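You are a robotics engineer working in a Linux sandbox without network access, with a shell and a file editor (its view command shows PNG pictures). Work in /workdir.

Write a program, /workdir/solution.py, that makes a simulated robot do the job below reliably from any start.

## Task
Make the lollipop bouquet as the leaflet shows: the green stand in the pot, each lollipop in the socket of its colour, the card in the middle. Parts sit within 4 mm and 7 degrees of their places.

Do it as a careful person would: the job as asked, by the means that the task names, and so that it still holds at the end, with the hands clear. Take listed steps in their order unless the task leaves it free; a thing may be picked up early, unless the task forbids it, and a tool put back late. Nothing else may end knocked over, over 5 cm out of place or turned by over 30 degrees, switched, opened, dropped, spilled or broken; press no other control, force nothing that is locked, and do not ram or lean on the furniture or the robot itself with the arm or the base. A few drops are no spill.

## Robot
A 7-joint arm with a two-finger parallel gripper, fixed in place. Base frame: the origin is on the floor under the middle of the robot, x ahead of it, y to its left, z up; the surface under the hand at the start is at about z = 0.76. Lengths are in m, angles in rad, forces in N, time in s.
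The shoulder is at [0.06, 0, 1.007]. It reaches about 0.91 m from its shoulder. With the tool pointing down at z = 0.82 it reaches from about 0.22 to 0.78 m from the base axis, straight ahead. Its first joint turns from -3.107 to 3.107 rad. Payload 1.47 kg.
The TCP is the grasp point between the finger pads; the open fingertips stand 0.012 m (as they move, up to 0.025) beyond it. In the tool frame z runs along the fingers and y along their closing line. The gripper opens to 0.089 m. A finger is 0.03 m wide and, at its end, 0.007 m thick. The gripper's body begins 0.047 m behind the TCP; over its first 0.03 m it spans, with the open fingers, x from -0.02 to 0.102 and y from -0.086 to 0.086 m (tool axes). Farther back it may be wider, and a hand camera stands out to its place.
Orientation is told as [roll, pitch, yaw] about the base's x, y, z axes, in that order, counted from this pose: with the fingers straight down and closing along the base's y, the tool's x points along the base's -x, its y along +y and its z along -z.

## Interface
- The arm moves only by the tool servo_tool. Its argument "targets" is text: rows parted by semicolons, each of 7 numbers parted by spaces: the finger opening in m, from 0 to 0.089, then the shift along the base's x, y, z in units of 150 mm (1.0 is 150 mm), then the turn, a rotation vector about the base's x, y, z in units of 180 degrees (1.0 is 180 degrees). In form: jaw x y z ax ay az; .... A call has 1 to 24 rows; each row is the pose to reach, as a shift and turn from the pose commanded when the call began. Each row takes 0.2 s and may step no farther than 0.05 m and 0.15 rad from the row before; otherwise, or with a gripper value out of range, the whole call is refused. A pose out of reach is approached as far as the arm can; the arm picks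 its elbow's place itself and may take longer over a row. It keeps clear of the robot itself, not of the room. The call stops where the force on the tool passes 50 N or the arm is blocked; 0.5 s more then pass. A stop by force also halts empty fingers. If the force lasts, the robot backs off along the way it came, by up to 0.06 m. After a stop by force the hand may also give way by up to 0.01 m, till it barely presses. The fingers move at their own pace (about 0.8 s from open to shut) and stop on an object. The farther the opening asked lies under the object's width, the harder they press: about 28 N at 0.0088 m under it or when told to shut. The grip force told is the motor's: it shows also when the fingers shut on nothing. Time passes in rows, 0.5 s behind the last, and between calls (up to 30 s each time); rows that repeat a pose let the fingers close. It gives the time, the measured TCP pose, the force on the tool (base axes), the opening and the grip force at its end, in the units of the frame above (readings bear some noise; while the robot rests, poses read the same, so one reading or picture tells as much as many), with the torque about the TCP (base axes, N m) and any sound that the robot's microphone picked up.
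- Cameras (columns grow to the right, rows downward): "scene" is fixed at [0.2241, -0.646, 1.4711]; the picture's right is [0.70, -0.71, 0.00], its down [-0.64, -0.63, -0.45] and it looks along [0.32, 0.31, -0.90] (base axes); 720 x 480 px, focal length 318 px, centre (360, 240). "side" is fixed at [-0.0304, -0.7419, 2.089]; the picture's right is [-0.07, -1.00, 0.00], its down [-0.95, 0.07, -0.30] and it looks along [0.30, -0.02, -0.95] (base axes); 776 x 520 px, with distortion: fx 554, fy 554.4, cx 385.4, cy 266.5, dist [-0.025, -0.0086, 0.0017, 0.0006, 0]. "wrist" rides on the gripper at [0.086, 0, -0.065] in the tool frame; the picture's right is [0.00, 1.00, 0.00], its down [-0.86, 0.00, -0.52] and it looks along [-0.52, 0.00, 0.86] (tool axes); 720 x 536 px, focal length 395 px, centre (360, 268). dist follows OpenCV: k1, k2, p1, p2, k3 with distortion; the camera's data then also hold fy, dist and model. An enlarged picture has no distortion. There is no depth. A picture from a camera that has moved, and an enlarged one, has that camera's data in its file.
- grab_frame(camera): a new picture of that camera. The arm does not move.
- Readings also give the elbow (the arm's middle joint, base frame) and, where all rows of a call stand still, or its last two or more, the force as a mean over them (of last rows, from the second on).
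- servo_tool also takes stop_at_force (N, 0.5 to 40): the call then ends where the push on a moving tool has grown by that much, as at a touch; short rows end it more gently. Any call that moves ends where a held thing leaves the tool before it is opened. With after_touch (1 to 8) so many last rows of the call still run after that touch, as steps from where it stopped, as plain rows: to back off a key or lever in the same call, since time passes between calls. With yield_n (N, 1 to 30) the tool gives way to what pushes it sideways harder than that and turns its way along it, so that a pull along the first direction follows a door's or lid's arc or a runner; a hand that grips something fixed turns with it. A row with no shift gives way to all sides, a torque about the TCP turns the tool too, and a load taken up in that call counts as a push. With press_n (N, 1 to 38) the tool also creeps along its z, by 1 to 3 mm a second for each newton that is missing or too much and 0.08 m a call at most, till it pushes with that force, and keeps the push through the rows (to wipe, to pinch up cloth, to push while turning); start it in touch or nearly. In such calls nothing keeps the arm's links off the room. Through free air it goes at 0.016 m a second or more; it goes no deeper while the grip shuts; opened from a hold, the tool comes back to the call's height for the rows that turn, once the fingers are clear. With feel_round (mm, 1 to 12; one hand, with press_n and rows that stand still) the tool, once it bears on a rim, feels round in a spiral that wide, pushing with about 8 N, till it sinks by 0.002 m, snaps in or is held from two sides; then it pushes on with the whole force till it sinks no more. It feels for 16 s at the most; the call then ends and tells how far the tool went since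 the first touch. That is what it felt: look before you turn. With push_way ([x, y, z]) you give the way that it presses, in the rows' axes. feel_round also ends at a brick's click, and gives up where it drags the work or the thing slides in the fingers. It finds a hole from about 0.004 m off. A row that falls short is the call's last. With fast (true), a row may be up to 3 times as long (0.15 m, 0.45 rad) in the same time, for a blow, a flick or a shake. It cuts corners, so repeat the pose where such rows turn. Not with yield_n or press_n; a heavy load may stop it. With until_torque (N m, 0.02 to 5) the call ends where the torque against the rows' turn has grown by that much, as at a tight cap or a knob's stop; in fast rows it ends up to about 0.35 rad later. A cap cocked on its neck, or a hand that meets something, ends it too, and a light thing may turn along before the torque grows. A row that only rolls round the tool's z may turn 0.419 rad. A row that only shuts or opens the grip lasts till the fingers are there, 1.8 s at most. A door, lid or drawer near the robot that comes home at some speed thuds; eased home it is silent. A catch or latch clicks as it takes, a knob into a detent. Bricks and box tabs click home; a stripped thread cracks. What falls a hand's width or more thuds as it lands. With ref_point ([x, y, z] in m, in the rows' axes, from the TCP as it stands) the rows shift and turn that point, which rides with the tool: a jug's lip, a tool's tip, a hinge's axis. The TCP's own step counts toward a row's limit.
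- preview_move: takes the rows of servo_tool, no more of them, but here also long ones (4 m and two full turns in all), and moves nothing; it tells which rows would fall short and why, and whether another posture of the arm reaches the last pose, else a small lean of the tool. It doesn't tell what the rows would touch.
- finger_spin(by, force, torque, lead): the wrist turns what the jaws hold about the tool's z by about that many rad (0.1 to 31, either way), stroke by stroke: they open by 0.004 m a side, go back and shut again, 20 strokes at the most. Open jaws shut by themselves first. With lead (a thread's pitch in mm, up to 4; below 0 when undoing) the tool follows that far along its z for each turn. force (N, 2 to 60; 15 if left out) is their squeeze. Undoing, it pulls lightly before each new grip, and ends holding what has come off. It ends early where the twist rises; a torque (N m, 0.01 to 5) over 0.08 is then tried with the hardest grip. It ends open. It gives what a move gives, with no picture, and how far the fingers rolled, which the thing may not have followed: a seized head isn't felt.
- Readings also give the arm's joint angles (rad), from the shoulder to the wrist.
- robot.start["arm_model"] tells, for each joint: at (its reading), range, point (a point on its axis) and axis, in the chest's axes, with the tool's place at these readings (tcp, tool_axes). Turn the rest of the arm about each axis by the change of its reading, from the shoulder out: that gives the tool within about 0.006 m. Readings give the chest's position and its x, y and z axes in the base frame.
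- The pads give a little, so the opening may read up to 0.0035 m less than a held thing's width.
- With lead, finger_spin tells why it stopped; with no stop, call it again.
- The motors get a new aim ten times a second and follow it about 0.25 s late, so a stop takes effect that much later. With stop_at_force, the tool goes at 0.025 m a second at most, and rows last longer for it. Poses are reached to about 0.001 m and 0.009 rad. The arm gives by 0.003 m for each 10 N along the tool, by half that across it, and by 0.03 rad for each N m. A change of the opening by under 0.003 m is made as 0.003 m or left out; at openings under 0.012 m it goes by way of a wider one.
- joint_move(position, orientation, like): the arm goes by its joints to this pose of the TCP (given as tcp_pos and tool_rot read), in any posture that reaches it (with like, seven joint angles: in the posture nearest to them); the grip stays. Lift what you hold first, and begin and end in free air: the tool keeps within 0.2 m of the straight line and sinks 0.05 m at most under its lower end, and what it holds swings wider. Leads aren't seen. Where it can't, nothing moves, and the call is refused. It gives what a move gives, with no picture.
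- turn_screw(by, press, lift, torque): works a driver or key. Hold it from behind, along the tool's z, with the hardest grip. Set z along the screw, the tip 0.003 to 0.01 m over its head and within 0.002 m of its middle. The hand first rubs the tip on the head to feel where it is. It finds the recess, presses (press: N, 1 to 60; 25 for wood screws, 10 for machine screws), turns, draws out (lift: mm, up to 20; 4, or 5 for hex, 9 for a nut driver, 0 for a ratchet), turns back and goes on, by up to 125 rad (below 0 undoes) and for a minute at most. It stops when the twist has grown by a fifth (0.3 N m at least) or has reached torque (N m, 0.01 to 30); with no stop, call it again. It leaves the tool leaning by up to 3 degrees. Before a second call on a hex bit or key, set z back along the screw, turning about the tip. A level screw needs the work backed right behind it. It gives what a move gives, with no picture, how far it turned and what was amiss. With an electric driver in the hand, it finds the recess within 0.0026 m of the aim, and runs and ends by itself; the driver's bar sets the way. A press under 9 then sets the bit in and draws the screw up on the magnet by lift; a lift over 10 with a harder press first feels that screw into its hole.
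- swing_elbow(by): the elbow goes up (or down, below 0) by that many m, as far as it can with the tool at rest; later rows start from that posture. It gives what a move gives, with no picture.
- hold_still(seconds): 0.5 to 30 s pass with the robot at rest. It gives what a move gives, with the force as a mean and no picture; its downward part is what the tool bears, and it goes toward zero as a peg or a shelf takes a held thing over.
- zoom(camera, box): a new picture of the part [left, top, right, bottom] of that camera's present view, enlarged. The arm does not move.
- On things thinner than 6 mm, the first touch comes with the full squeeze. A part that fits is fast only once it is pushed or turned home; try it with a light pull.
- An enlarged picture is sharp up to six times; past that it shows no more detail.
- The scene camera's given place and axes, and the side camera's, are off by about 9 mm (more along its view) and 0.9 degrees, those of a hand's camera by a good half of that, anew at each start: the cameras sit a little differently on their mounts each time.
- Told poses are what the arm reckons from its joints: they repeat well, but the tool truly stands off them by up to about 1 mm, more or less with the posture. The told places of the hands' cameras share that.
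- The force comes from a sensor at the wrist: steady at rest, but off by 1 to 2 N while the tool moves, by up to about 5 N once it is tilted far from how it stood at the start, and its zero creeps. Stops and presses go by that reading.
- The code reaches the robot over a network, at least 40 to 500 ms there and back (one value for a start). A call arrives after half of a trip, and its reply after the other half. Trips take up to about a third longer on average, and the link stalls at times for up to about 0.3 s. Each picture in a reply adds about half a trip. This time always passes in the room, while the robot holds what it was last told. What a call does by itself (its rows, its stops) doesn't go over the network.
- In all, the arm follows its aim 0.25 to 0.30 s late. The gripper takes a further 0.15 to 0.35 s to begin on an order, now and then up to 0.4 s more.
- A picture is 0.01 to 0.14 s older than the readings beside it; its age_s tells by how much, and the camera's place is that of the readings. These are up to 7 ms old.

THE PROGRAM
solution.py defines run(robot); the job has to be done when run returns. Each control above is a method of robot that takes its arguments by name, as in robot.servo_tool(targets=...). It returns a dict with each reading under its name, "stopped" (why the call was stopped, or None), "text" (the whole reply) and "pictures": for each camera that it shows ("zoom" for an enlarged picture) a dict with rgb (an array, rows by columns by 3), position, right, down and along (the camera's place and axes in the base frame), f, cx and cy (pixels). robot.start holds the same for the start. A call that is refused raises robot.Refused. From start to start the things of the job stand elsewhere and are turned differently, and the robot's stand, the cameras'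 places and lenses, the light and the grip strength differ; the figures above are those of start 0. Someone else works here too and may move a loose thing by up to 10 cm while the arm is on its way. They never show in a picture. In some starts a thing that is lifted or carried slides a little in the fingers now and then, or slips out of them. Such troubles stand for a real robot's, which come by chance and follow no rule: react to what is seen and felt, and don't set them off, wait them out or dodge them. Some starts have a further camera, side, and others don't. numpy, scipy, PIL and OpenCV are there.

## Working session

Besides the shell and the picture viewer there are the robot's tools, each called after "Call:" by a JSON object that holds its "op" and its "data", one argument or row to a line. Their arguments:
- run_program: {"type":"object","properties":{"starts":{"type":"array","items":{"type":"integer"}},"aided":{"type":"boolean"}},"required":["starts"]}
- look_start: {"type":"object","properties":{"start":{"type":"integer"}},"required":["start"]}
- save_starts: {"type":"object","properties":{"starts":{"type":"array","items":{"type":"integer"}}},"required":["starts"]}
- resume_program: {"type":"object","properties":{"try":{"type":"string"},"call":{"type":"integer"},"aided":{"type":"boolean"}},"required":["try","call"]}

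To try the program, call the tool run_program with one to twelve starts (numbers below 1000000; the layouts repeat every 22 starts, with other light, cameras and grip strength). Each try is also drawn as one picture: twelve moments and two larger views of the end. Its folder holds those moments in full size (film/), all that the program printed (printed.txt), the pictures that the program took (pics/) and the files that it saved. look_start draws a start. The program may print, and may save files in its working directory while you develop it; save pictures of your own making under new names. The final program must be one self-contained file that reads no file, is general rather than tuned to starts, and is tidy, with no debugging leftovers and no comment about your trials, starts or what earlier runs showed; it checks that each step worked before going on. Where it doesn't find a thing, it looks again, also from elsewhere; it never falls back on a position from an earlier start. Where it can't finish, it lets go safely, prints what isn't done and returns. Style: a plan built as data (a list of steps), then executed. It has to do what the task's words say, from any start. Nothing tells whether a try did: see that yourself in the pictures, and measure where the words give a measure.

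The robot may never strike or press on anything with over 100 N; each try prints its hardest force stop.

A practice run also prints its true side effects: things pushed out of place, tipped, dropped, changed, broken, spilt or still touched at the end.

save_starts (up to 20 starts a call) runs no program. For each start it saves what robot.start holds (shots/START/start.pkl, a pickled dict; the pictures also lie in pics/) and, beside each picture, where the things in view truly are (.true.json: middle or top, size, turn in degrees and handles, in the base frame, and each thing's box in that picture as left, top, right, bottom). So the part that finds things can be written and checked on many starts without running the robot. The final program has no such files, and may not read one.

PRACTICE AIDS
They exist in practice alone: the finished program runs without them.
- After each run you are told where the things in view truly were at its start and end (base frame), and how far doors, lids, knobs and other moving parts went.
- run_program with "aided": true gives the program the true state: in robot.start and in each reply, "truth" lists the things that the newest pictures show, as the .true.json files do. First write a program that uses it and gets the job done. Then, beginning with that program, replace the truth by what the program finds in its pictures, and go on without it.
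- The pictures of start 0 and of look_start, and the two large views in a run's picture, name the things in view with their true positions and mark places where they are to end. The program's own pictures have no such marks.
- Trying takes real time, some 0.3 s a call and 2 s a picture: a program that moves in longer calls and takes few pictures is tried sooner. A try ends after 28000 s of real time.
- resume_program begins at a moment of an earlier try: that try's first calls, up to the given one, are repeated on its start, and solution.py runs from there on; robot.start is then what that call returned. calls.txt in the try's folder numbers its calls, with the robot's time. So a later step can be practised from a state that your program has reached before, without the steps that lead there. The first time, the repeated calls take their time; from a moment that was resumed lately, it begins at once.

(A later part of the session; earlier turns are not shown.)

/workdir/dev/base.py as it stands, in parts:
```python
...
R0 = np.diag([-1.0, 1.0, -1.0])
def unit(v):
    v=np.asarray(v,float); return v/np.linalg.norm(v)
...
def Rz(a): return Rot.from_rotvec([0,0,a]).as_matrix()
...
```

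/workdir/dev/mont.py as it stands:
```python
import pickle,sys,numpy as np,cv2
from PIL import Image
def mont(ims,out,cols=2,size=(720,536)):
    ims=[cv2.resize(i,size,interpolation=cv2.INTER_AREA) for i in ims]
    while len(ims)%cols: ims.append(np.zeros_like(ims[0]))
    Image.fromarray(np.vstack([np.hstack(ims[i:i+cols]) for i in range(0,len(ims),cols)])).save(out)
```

View /workdir/pics/a.png

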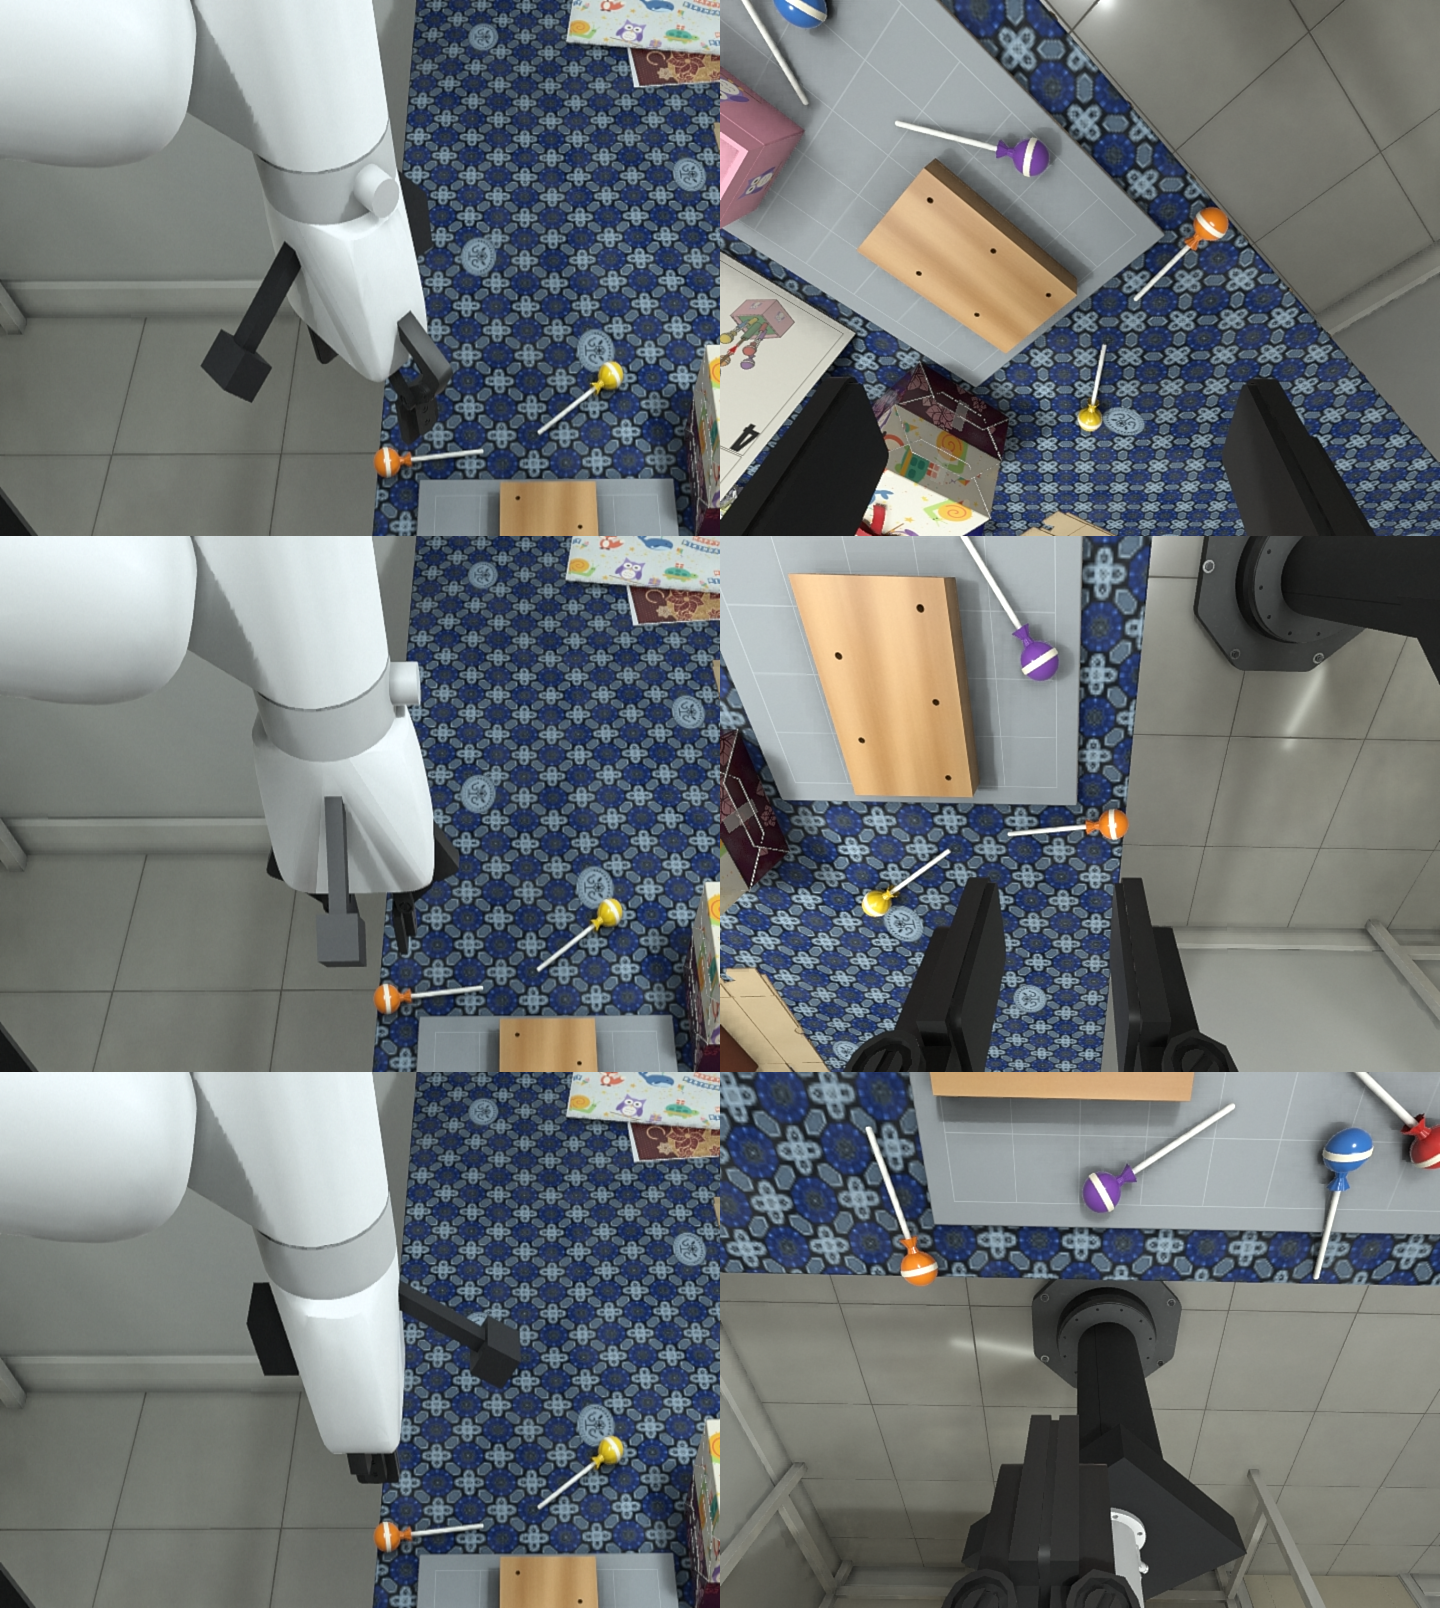

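View /workdir/pics/b.png

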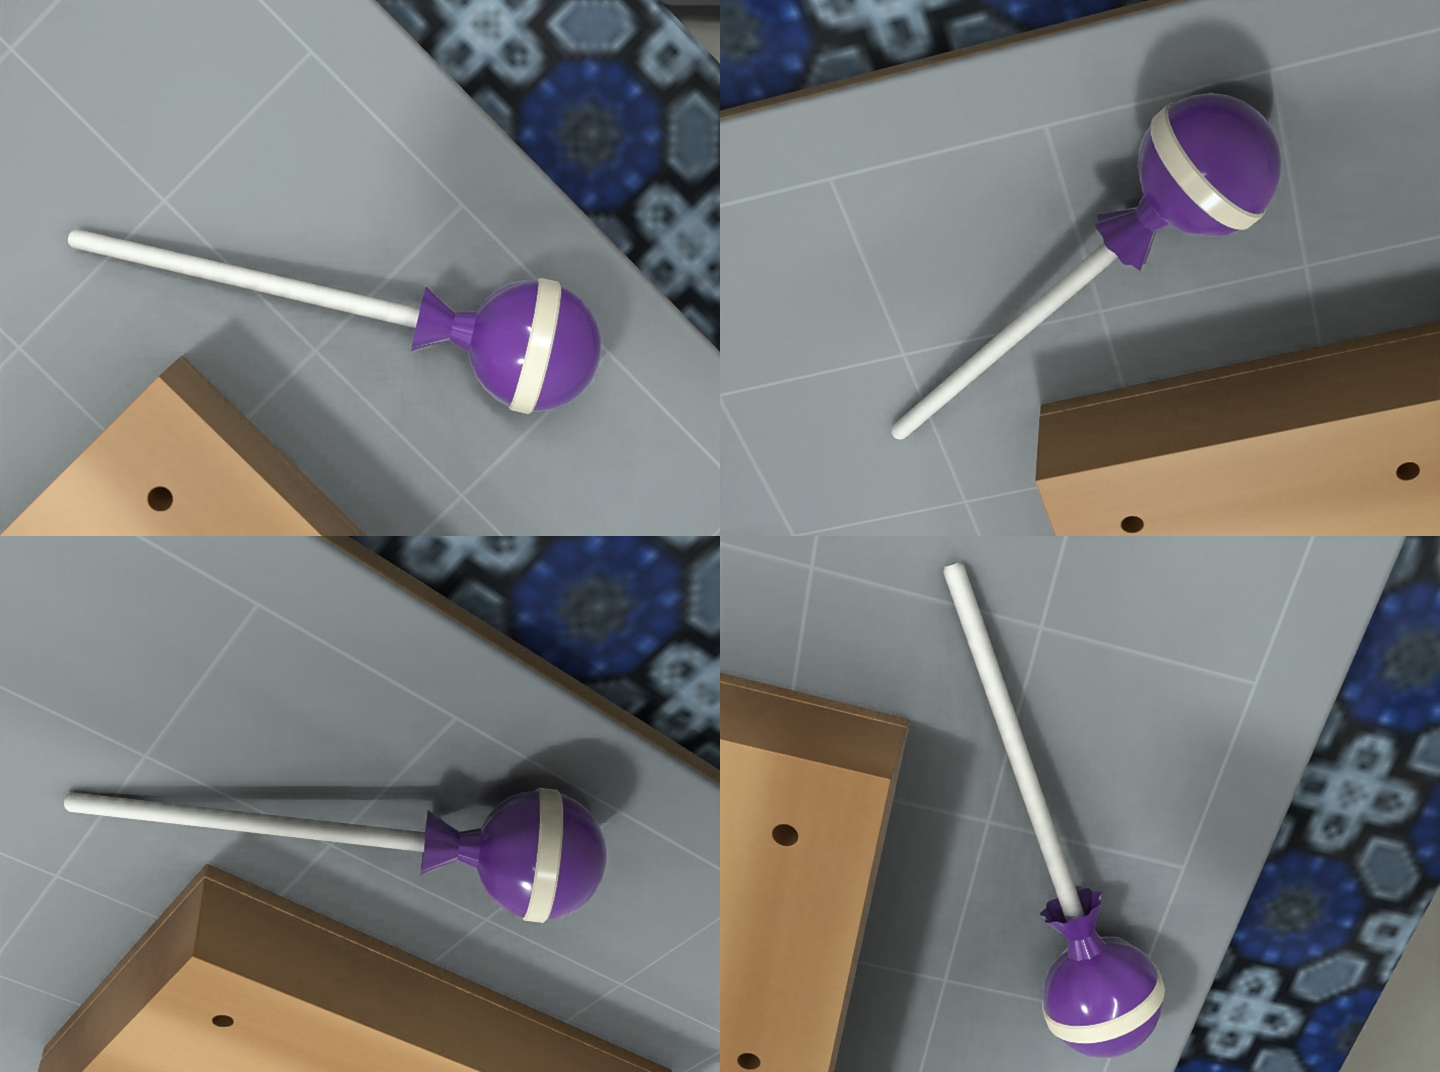

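View /workdir/pics/c.png

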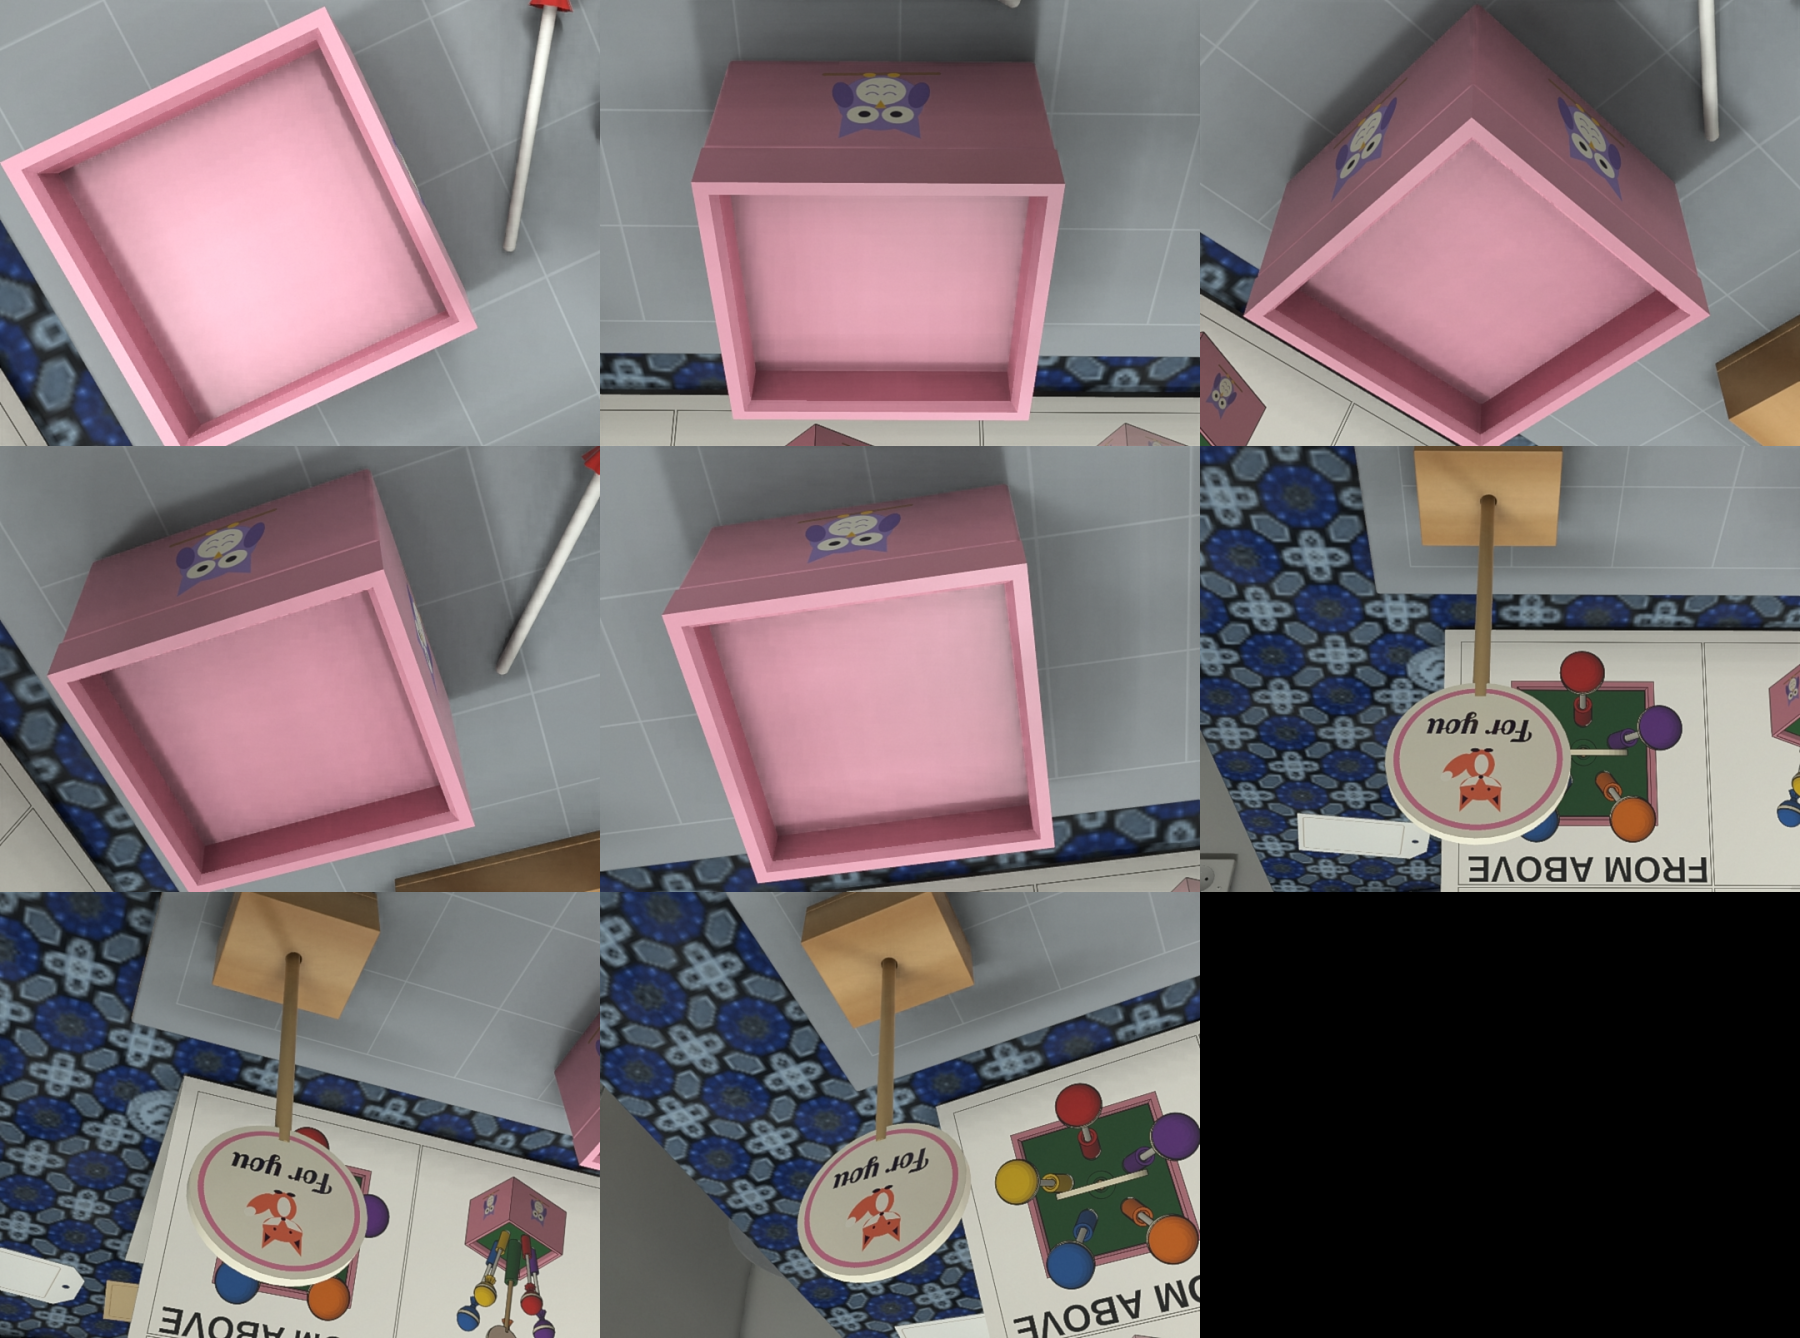

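View /workdir/pics/d.png

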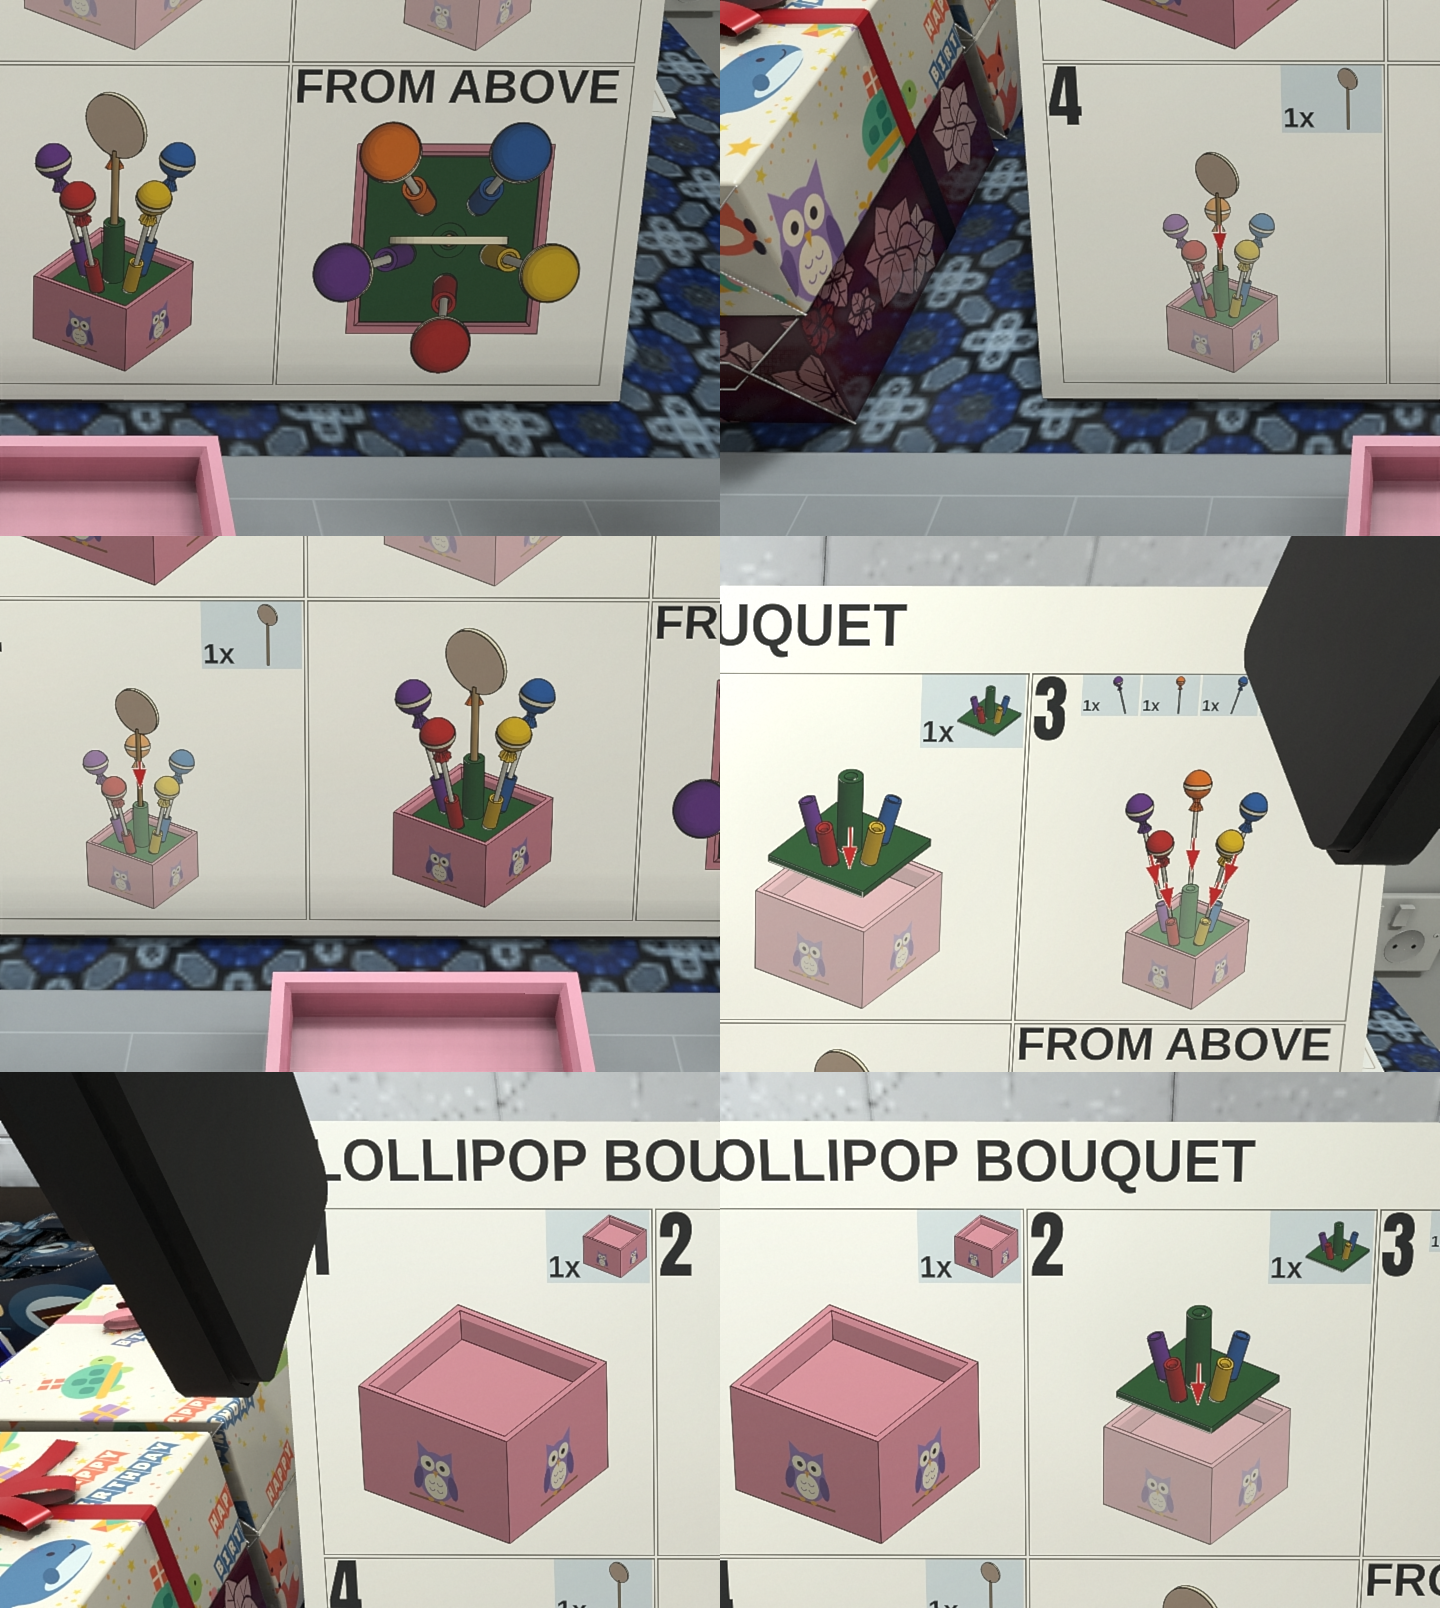

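```bash
cd /workdir; cat > dev/geo.py <<'EOF'
import sys; sys.path.insert(0,'/workdir/dev')
from base import *
from mont import mont
from scipy.optimize import least_squares
from scipy.ndimage import gaussian_filter1d
def rv(w): return Rot.from_rotvec(w).as_matrix()
class V:
    def __init__(s,pic):
        s.pic=pic; s.img=cv2.GaussianBlur(pic['rgb'].astype(np.float32),(0,0),0.8)
        s.R0=np.array([pic['right'],pic['down'],pic['along']]).T; u,_,vt=np.linalg.svd(s.R0); s.R0=u@vt
        s.p0=np.array(pic['position']); s.f=pic['f']; s.c=np.array([pic['cx'],pic['cy']])-0.5
        s.set(np.zeros(6))
    def set(s,h):
        s.p=s.p0+s.R0@h[:3]; s.R=s.R0@rv(h[3:])
    def proj(s,P):
        q=(P-s.p)@s.R; return q[...,:2]/q[...,2:]*s.f+s.c
def circle(c,a,r,n=24):
    a=unit(a); e=unit(np.cross(a,[0.3,0.9,0.1])); g=np.cross(a,e); t=np.arange(n)*2*np.pi/n
    d=np.outer(np.cos(t),e)+np.outer(np.sin(t),g)
    return c+r*d,np.cross(a,d)
def line(a,b,n=12):
    a=np.array(a,float); b=np.array(b,float); t=np.linspace(.06,.94,n)[:,None]
    return a+(b-a)*t,np.tile(unit(b-a),(n,1))
def square(h,z,n=12,hy=None):
    hy=hy or h
    c=[[h,hy,z],[-h,hy,z],[-h,-hy,z],[h,-hy,z]]
    return [line(c[i],c[(i+1)%4],n) for i in range(4)]
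def sides(a,b,r,eye,n=8):
    ax=unit(b-a); v=eye-a; v=v-ax*(v@ax); D=np.linalg.norm(v); v/=D; w=np.cross(ax,v)
    k=r/D
    return [line(a+o,b+o,n) for o in (r*(k*v+sg*np.sqrt(1-k*k)*w) for sg in (1,-1))]
def outline(c,r,eye,n=40):
    v=eye-c; D=np.linalg.norm(v); return circle(c+v/D*r*r/D,v,r*np.sqrt(1-r*r/D/D),n)
def measure(v,P,T,reach):
    uv=v.proj(P); t=v.proj(P+T*1e-4)-uv; t/=np.linalg.norm(t,axis=1)[:,None]; n=np.stack([t[:,1],-t[:,0]],1)
    s=np.arange(-reach-2,reach+2.01,.5)
    prof=0
    for o in (-1.5,0,1.5):
        q=(uv[:,None]+s[None,:,None]*n[:,None]+o*t[:,None]).astype(np.float32)
        prof=prof+cv2.remap(v.img,q[...,0],q[...,1],cv2.INTER_LINEAR,borderMode=cv2.BORDER_REPLICATE)/3
    g=np.linalg.norm(gaussian_filter1d(prof,1.5,axis=1,order=1),axis=2)*2
    sc=np.sqrt(g)*np.exp(-.5*(s/reach)**2); sc[:,1:-1]*=(g[:,1:-1]>=g[:,2:])&(g[:,1:-1]>=g[:,:-2]); sc[:,:4]=0; sc[:,-4:]=0
    k=np.clip(sc.argmax(1),1,len(s)-2); i=np.arange(len(k))
    a,b,c=g[i,k-1],g[i,k],g[i,k+1]
    off=s[k]+.5*.5*(a-c)/np.minimum(a-2*b+c,-1e-6)
    H,W=v.img.shape[:2]
    ok=(b>3)&(sc.max(1)>0)&(uv[:,0]>3)&(uv[:,0]<W-4)&(uv[:,1]>3)&(uv[:,1]<H-4)
    return uv+off[:,None]*n,n,ok
def cat(parts): return np.vstack([p[0] for p in parts]),np.vstack([p[1] for p in parts])
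def draw(v,P,q=None,ok=None):
    im=v.pic['rgb'].copy()
    for u in v.proj(P): cv2.circle(im,(int(u[0]*8),int(u[1]*8)),10,(255,255,255),-1,cv2.LINE_AA,3)
    if q is not None:
        for u in q[ok]: cv2.circle(im,(int(u[0]*8),int(u[1]*8)),8,(255,0,0),-1,cv2.LINE_AA,3)
    return im
EOF
cat > dev/g1.py <<'EOF'
from geo import *
d=pickle.load(open('/workdir/runs/004_start0/data.pkl','rb'))
vs=[V(x['zoom']) for x in d]
G=dict(t=.004,rp=.009,rpm=.005,rm=.032,zm=.042,lam=.24,ro=.006,rc=.004)
def stand(G,eye):
    parts=square(.0425,G['t'])
    top=np.array([0,0,.064])
    parts+=[circle(top,[0,0,1],G['rp']),circle(top,[0,0,1],G['rpm'])]+sides(np.array([0,0,.01]),top,G['rp'],eye)
    for k in range(5):
        a=np.radians(-90+72*k); e=np.array([np.cos(a),np.sin(a),0]); ax=e*np.sin(G['lam'])+[0,0,np.cos(G['lam'])]
        m=e*G['rm']+[0,0,G['zm']]
        parts+=[circle(m,ax,G['ro']),circle(m,ax,G['rc'])]+sides(m-ax*.03,m,G['ro'],eye)
    return cat(parts)
# hand-picked mouths: red yellow blue orange purple, post
px=np.array([[[224,220],[221,374],[373,430],[481,314],[391,177],[336,349]],
[[1000-720,190],[913-720,317],[1021-720,423],[1171-720,377],[1170-720,233],[1052-720,372]],
[[378,726-536],[211,771-536],[218,915-536],[370,958-536],[472,850-536],[328,908-536]],
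[[1181-720,792-536],[1036-720,702-536],[905-720,805-536],[970-720,947-536],[1133-720,941-536],[1042-720,883-536]],
[[328,1229-1072],[192,1329-1072],[248,1488-1072],[414,1486-1072],[466,1326-1072],[328,1384-1072]]],float)
def f0(x):
    r=[]
    for v,p in zip(vs,px):
        v.set(x[:6]); a=np.radians(-90+72*np.arange(5))
        P=np.vstack([np.stack([x[10]*np.cos(a),x[10]*np.sin(a),x[11]+0*a],1),[0,0,.064]])@Rz(x[9]).T+x[6:9]
        r.append((v.proj(P)-p).ravel())
    return np.concatenate(r+[x[:3]/.005,x[3:6]/.008])
o=least_squares(f0,np.r_[np.zeros(6),.166,-.605,.769,np.radians(-89),.032,.042],x_scale=1e-3)
print(o.x.round(4),np.abs(o.fun).max())
G['rm'],G['zm']=o.x[10:12]
keys=list(G)
x=np.r_[o.x[:10],[G[k] for k in keys],np.zeros(6*len(vs))]
def pts(x,i):
    v=vs[i]; v.set(x[:6]+x[10+len(keys):].reshape(-1,6)[i]); R=Rz(x[9])
    P,T=stand(dict(zip(keys,x[10:])),(v.p-x[6:9])@R); return P@R.T+x[6:9],T@R.T
for reach in (8,5,3,2):
    M=[measure(v,*pts(x,i),reach) for i,v in enumerate(vs)]
    def f(x):
        r=[]
        for i,v in enumerate(vs):
            P=pts(x,i)[0]; q,n,ok=M[i]; r.append(((v.proj(P)-q)*n).sum(1)[ok])
        e=x[10+len(keys):].reshape(-1,6)
        return np.concatenate(r+[(e/[4e-4,4e-4,4e-4,1e-3,1e-3,1e-3]).ravel()*.5,x[:3]/.01,x[3:6]/.016])
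    o=least_squares(f,x,loss='soft_l1',f_scale=.4,x_scale=1e-3,max_nfev=15); x=o.x
    print(reach,(x[:6]*1000).round(2),x[6:9].round(4),np.degrees(x[9]).round(2),{k:round(v*1000,2) for k,v in zip(keys,x[10:])},np.median(np.abs(o.fun)))
print((x[10+len(keys):].reshape(-1,6)*1000).round(2))
mont([draw(v,pts(x,i)[0],M[i][0],M[i][2]) for i,v in enumerate(vs)][:4],'/workdir/pics/a.png')
EOF
cd dev; time python3 g1.py
```

```text
[ 6.3000e-03 -4.1000e-03  8.0000e-04  3.6000e-03  2.9000e-03 -4.3000e-03
  1.6780e-01 -6.0500e-01  7.6950e-01 -1.5548e+00  3.3800e-02  3.8600e-02] 2.0474920823256753
8 [ 6.01 -1.77  6.44  7.64  4.16 -3.29] [ 0.1675 -0.6046  0.7726] -89.06 {'t': np.float64(5.84), 'rp': np.float64(8.99), 'rpm': np.float64(4.8), 'rm': np.float64(32.76), 'zm': np.float64(38.85), 'lam': np.float64(247.78), 'ro': np.float64(6.19), 'rc': np.float64(4.06)} 0.24795104173379662
5 [ 6.03 -2.63  9.62  7.78  4.28 -3.17] [ 0.1679 -0.6046  0.7696] -89.07 {'t': np.float64(6.02), 'rp': np.float64(9.0), 'rpm': np.float64(4.8), 'rm': np.float64(32.78), 'zm': np.float64(38.84), 'lam': np.float64(274.53), 'ro': np.float64(6.21), 'rc': np.float64(4.09)} 0.15477617063138588
3 [ 5.95 -2.57  9.63  7.77  4.28 -2.74] [ 0.1679 -0.6047  0.7696] -89.09 {'t': np.float64(6.0), 'rp': np.float64(9.0), 'rpm': np.float64(4.81), 'rm': np.float64(32.79), 'zm': np.float64(38.82), 'lam': np.float64(278.35), 'ro': np.float64(6.21), 'rc': np.float64(4.1)} 0.1539569752897821
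2 [ 5.88 -2.52  9.55  7.8   4.35 -2.89] [ 0.168  -0.6048  0.7696] -89.08 {'t': np.float64(5.99), 'rp': np.float64(9.0), 'rpm': np.float64(4.81), 'rm': np.float64(32.8), 'zm': np.float64(38.8), 'lam': np.float64(278.97), 'ro': np.float64(6.21), 'rc': np.float64(4.1)} 0.14506491178516098
[[-0.2  -0.04  0.21  0.81  0.57  0.07]
 [ 0.18 -0.01 -0.07  0.09 -0.21 -0.04]
 [ 0.12  0.09 -0.14 -0.46  0.    0.04]
 [-0.08 -0.14  0.16 -0.24 -0.81 -0.57]
 [-0.05  0.01 -0.13  0.09  0.18 -0.11]
 [ 0.05  0.08  0.01 -0.04  0.2   0.58]]
real	0m13.841s
user	0m16.642s
sys	0m0.143s
```

View /workdir/pics/a.png

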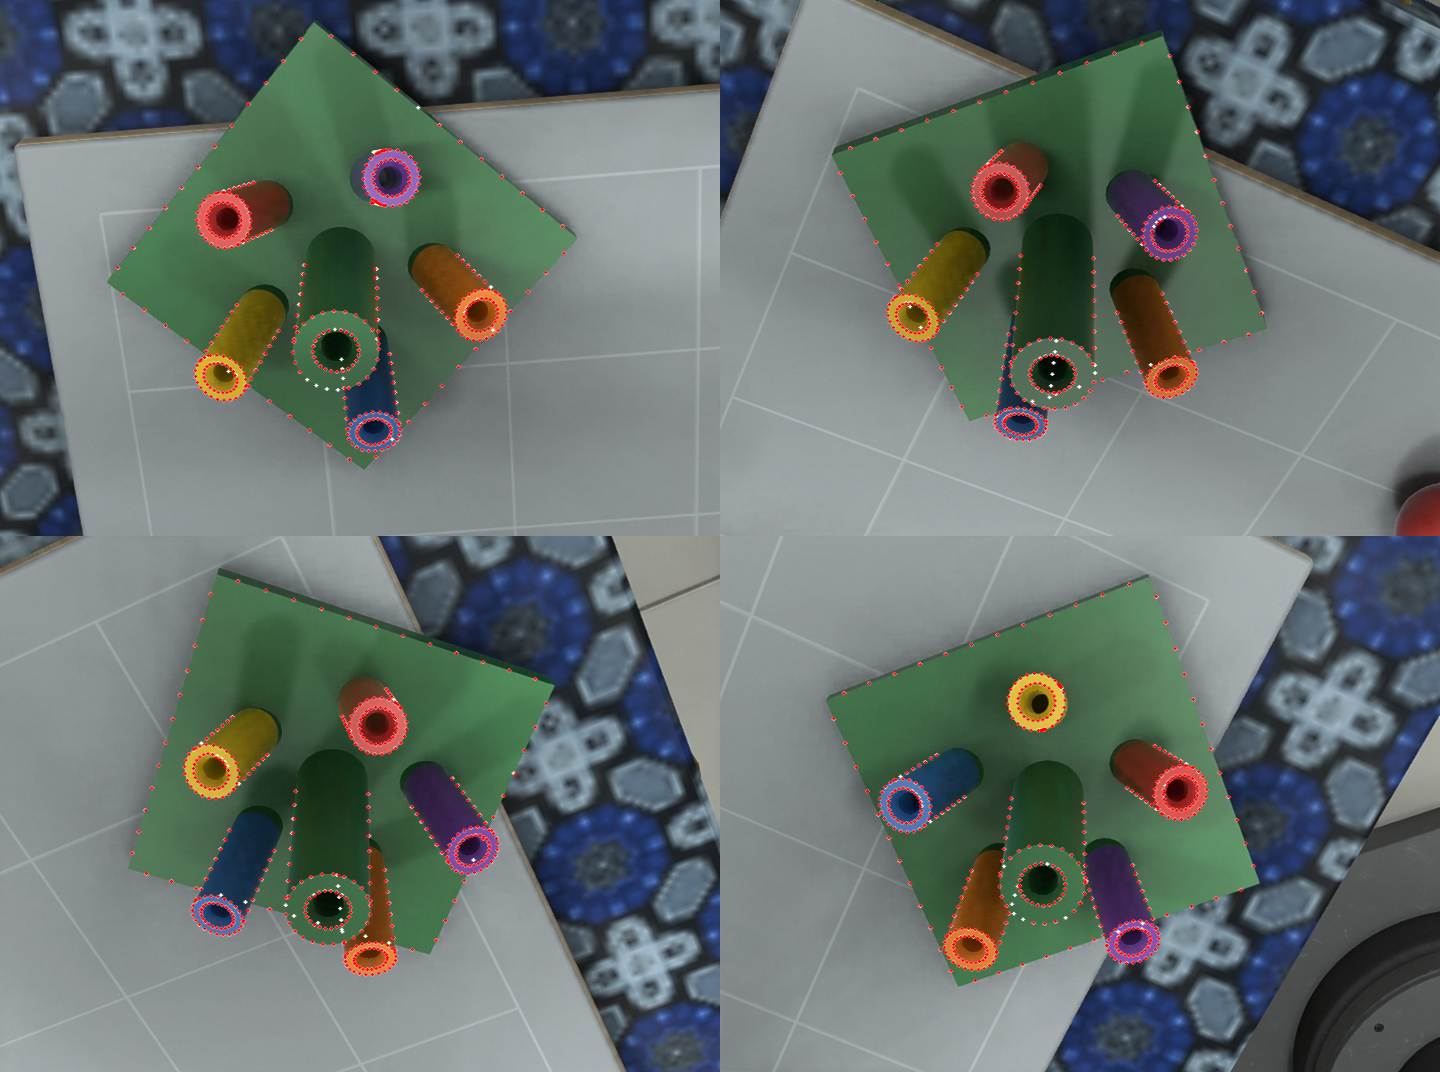

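```bash
cd /workdir/dev; cat > g2.py <<'EOF'
from geo import *
d=pickle.load(open('/workdir/runs/005_start0/data.pkl','rb'))
H=np.array([5.88,-2.52,9.55,7.8,4.35,-2.89])*1e-3
def fit(vs,model,G,reaches,name,sig=(1e-3,2e-3)):
    keys=list(G); n=len(keys)
    x=np.r_[[G[k] for k in keys],np.zeros(6*len(vs))]
    def pts(x,i):
        v=vs[i]; v.set(H+x[n:].reshape(-1,6)[i]); return model(dict(zip(keys,x)),v.p)
    for reach in reaches:
        M=[measure(v,*pts(x,i),reach) for i,v in enumerate(vs)]
        def f(x):
            r=[]
            for i,v in enumerate(vs):
                P=pts(x,i)[0]; q,nn,ok=M[i]; r.append(((v.proj(P)-q)*nn).sum(1)[ok])
            return np.concatenate(r+[(x[n:].reshape(-1,6)/np.repeat(sig,3)).ravel()*.5,(x[:n]-list(G.values()))*10])
        o=least_squares(f,x,loss='soft_l1',f_scale=.4,x_scale=1e-3,max_nfev=15); x=o.x
    print(name,{k:round(float(v)*1000,2) for k,v in zip(keys,x)},np.median(np.abs(o.fun)))
    print((x[n:].reshape(-1,6)*1000).round(2))
    mont([draw(v,pts(x,i)[0],M[i][0],M[i][2]) for i,v in enumerate(vs)][:4],f'/workdir/pics/{name}.png')
    return dict(zip(keys,x))
def pot(G,eye):
    R=Rz(G['yaw']); c=np.array([G['x'],G['y'],G['z']]); e=(eye-c)@R
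    parts=square(G['h'],.066)+square(G['hc'],.066)
    for k in range(4):
        Q=Rz(k*np.pi/2); ee=e@Q
        def L(h,z): P,T=line([h,-h*.8,z],[h,h*.8,z]); return P@Q.T,T@Q.T
        s=(ee[0]>.08)
        if s: parts.append(L(G['h'],G['z0']))
        if ee[0]<0: parts+=[L(G['hi'],G['zf']),L(G['hi'],G['zc'])]
    P,T=cat(parts); return P@R.T+c,T@R.T
def lol(G,eye):
    c=np.array([G['x'],G['y'],G['z']]); a=np.array([np.cos(G['az'])*np.cos(G['el']),np.sin(G['az'])*np.cos(G['el']),np.sin(G['el'])])
    P,T=outline(c,G['r'],eye,60); k=(np.abs((P-c)@a)>.004)&((P-c)@a<.011)
    parts=[(P[k],T[k])]+sides(c+a*.032,c+a*.108,G['rs'],eye,14)
    Pt,Tt=circle(c+a*G['L'],a,G['rs']*.8,12); v=eye-c-a*G['L']; v=unit(v-a*(v@a)); 
    sg=-np.sign((eye-c-a*G['L'])@a); w=np.cross(a,v)
    parts.append((np.array([c+a*G['L']+sg*v*G['rt']]*3),np.array([w]*3)))
    return cat(parts)
def card(G,eye):
    c=np.array([G['x'],G['y'],G['z']]); R=rv([G['a'],G['b'],0])@Rz(G['yaw']); e=(eye-c)@R
    sg=np.sign(e[1])
    P,T=circle(np.array([0,-sg*G['t'],0]),[0,1,0],G['r'],60); k=P[:,2]>.01
    parts=[circle(np.array([0,sg*G['t'],0]),[0,1,0],G['r'],60),(P[k],T[k])]+sides(np.array([0,0,-.04]),np.array([0,0,-.12]),G['rs'],e,14)
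    P,T=cat(parts); return P@R.T+c,T@R.T
if __name__=='__main__':
    fit([V(x['zoom']) for x in d if x['tag']=='pot'],pot,dict(x=.416,y=-.587,z=.769,yaw=np.radians(-45),h=.049,hc=.045,hi=.043,zf=.05,zc=.062,z0=0),(14,10,8,6,4,3,2),'pot')
    a=np.array([-.2,-.97,-.1])
    fit([V(x['zoom']) for x in d if x['tag']=='lolli'],lol,dict(x=.422+.01,y=-.38+.047,z=.784,az=np.radians(-102),el=-.11,r=.015,rs=.0022,L=.112,rt=.001),(14,10,8,6,4,3,2),'lol')
    fit([V(x['zoom']) for x in d if x['tag']=='card'],card,dict(x=.273,y=-.741,z=.929,a=0,b=0,yaw=np.radians(-135),t=.0015,r=.03,rs=.003),(14,10,8,6,4,3,2),'card')
EOF
time python3 g2.py; cd ..; python3 -c "
from PIL import Image
ims=[Image.open(f'pics/{n}.png').resize((1080,804)) for n in ('pot','lol','card')]
m=Image.new('RGB',(2160,1608)); m.paste(ims[0],(0,0)); m.paste(ims[1],(1080,0)); m.paste(ims[2],(0,804)); m.save('pics/a.png')"
```

```text
Traceback (most recent call last):
  File "/workdir/dev/g2.py", line 46, in <module>
    fit([V(x['zoom']) for x in d if x['tag']=='pot'],pot,dict(x=.416,y=-.587,z=.769,yaw=np.radians(-45),h=.049,hc=.045,hi=.043,zf=.05,zc=.062,z0=0),(14,10,8,6,4,3,2),'pot')
    ~~~^^^^^^^^^^^^^^^^^^^^^^^^^^^^^^^^^^^^^^^^^^^^^^^^^^^^^^^^^^^^^^^^^^^^^^^^^^^^^^^^^^^^^^^^^^^^^^^^^^^^^^^^^^^^^^^^^^^^^^^^^^^^^^^^^^^^^^^^^^^^^^^^^^^^^^^^^^^^^^^^^^^^^
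  File "/workdir/dev/g2.py", line 16, in fit
    o=least_squares(f,x,loss='soft_l1',f_scale=.4,x_scale=1e-3,max_nfev=15); x=o.x
  File "/workdir/dev/g2.py", line 14, in f
    P=pts(x,i)[0]; q,nn,ok=M[i]; r.append(((v.proj(P)-q)*nn).sum(1)[ok])
                                            ~~~~~~~~~^~
ValueError: operands could not be broadcast together with shapes (156,2) (144,2) 

real	0m0.466s
user	0m0.601s
sys	0m0.123s
Traceback (most recent call last):
  File "<string>", line 3, in <module>
    ims=[Image.open(f'pics/{n}.png').resize((1080,804)) for n in ('pot','lol','card')]
         ~~~~~~~~~~^^^^^^^^^^^^^^^^^
FileNotFoundError: [Errno 2] No such file or directory: 'pics/pot.png'
```

View /workdir/pics/a.png

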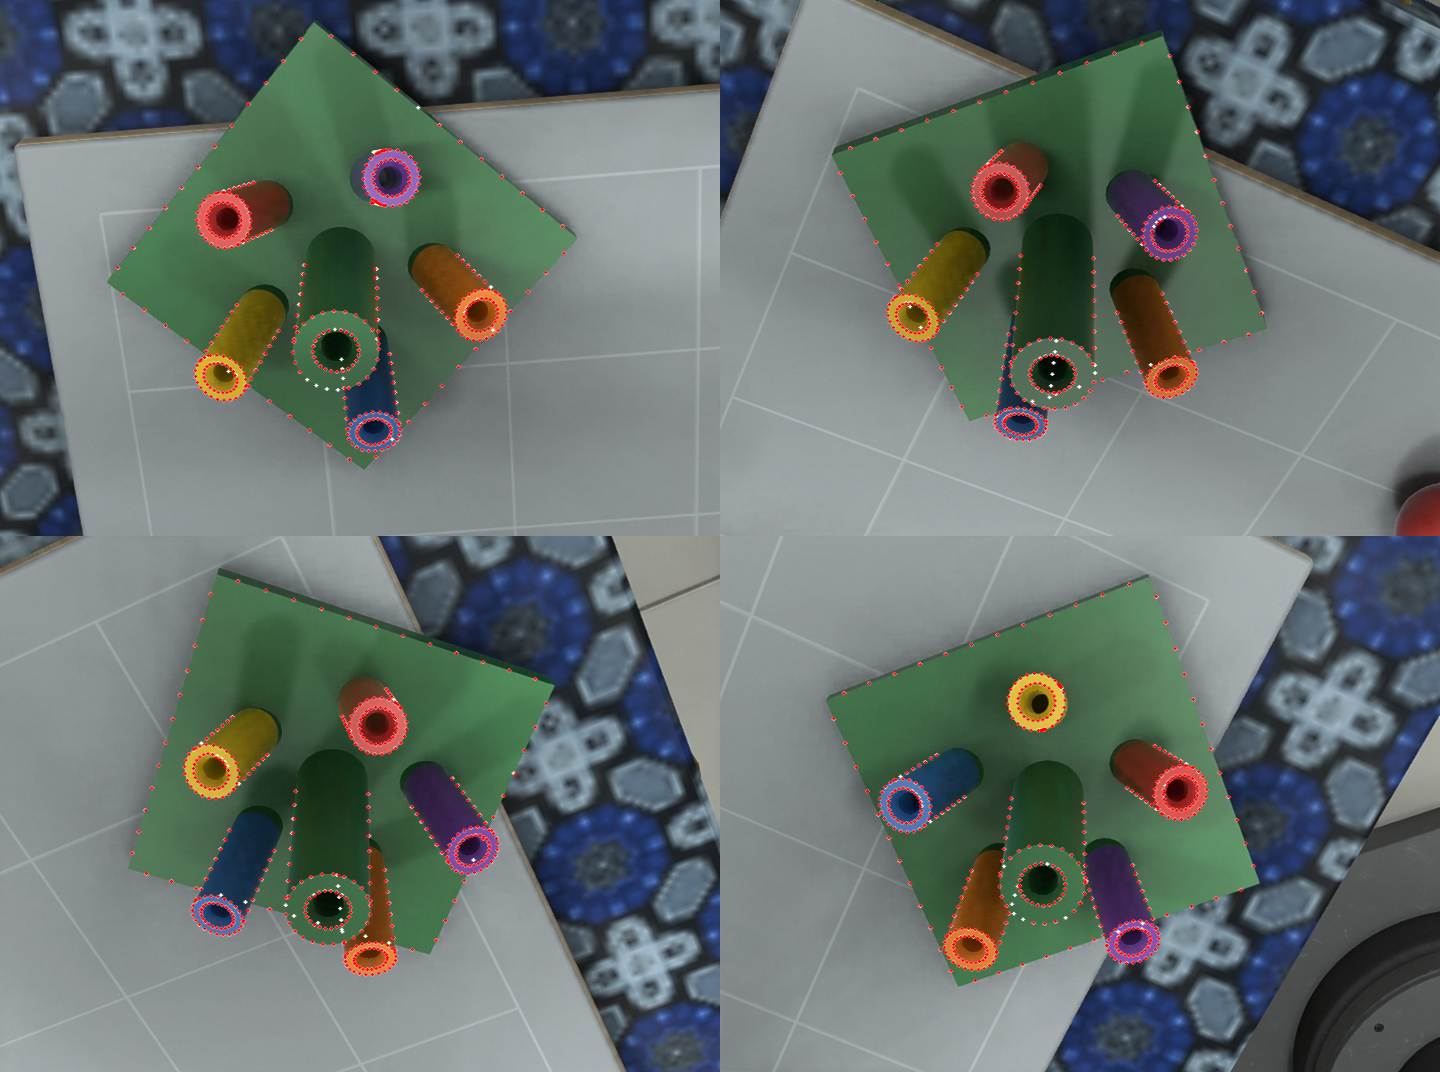

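```bash
cd /workdir/dev; python3 - <<'EOF'
s=open('g2.py').read()
s=s.replace("e=(eye-c)@R\n    parts=square","e=(eye-[.416,-.587,.769])@Rz(-np.pi/4)\n    parts=square")
s=s.replace("return model(dict(zip(keys,x)),v.p)","return model(dict(zip(keys,x)),v.p0+v.R0@H[:3])")
s=s.replace("P,T=outline(c,G['r'],eye,60); k=(np.abs((P-c)@a)>.004)&((P-c)@a<.011)","c0=np.array([.432,-.333,.784]); a0=unit([-.2,-.97,-.1]); P,T=outline(c0,.015,eye,60); k=(np.abs((P-c0)@a0)>.004)&((P-c0)@a0<.011); P,T=outline(c,G['r'],eye,60)")
s=s.replace("k=P[:,2]>.01","k=circle(np.zeros(3),[0,1,0],.03,60)[0][:,2]>.01")
open('g2.py','w').write(s)
EOF
time python3 g2.py; cd ..; python3 -c "
from PIL import Image
ims=[Image.open(f'pics/{n}.png').resize((1080,804)) for n in ('pot','lol','card')]
m=Image.new('RGB',(2160,1608)); m.paste(ims[0],(0,0)); m.paste(ims[1],(1080,0)); m.paste(ims[2],(0,804)); m.save('pics/a.png')"
```

```text
pot {'x': 417.68, 'y': -587.05, 'z': 769.47, 'yaw': -782.76, 'h': 49.06, 'hc': 44.94, 'hi': 42.96, 'zf': 50.0, 'zc': 62.97, 'z0': 1.27} 0.0878486317449647
[[ 0.04 -0.21 -0.22 -0.6  -0.04 -0.19]
 [ 0.17  0.06  0.13  0.86  1.23  0.69]
 [ 0.8  -0.19 -0.05 -0.74 -1.7  -0.13]
 [-0.25 -0.21  0.03 -1.25  0.39 -0.46]
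 [ 0.03  0.38  0.12  1.34  0.79  0.37]]
lol {'x': 434.1, 'y': -333.39, 'z': 784.47, 'az': -1788.1, 'el': -109.03, 'r': 14.91, 'rs': 2.23, 'L': 111.74, 'rt': 1.05} 0.198937668234905
[[ 0.14 -0.41 -0.24  0.24  0.34 -0.62]
 [ 0.23 -0.03  0.66  0.35 -0.21  1.26]
 [ 0.25  0.12  0.1  -0.09 -0.11 -0.3 ]
 [-0.02 -0.13 -0.4   0.15  0.17 -0.5 ]]
card {'x': 274.98, 'y': -742.56, 'z': 929.47, 'a': 19.72, 'b': 4.33, 'yaw': -2356.2, 't': 2.07, 'r': 30.03, 'rs': 2.86} 0.12861682977279912
[[ 0.24  0.19  0.17  0.36  0.19  0.13]
 [-0.1  -0.04 -0.38 -0.33 -1.04 -0.69]
 [-0.05 -0.17  0.18  0.59  0.64  0.28]]/workdir/dev/geo.py:31: RuntimeWarning: invalid value encountered in sqrt
  return [line(a+o,b+o,n) for o in (r*(k*v+sg*np.sqrt(1-k*k)*w) for sg in (1,-1))]

real	0m7.540s
user	0m12.825s
sys	0m0.140s
```

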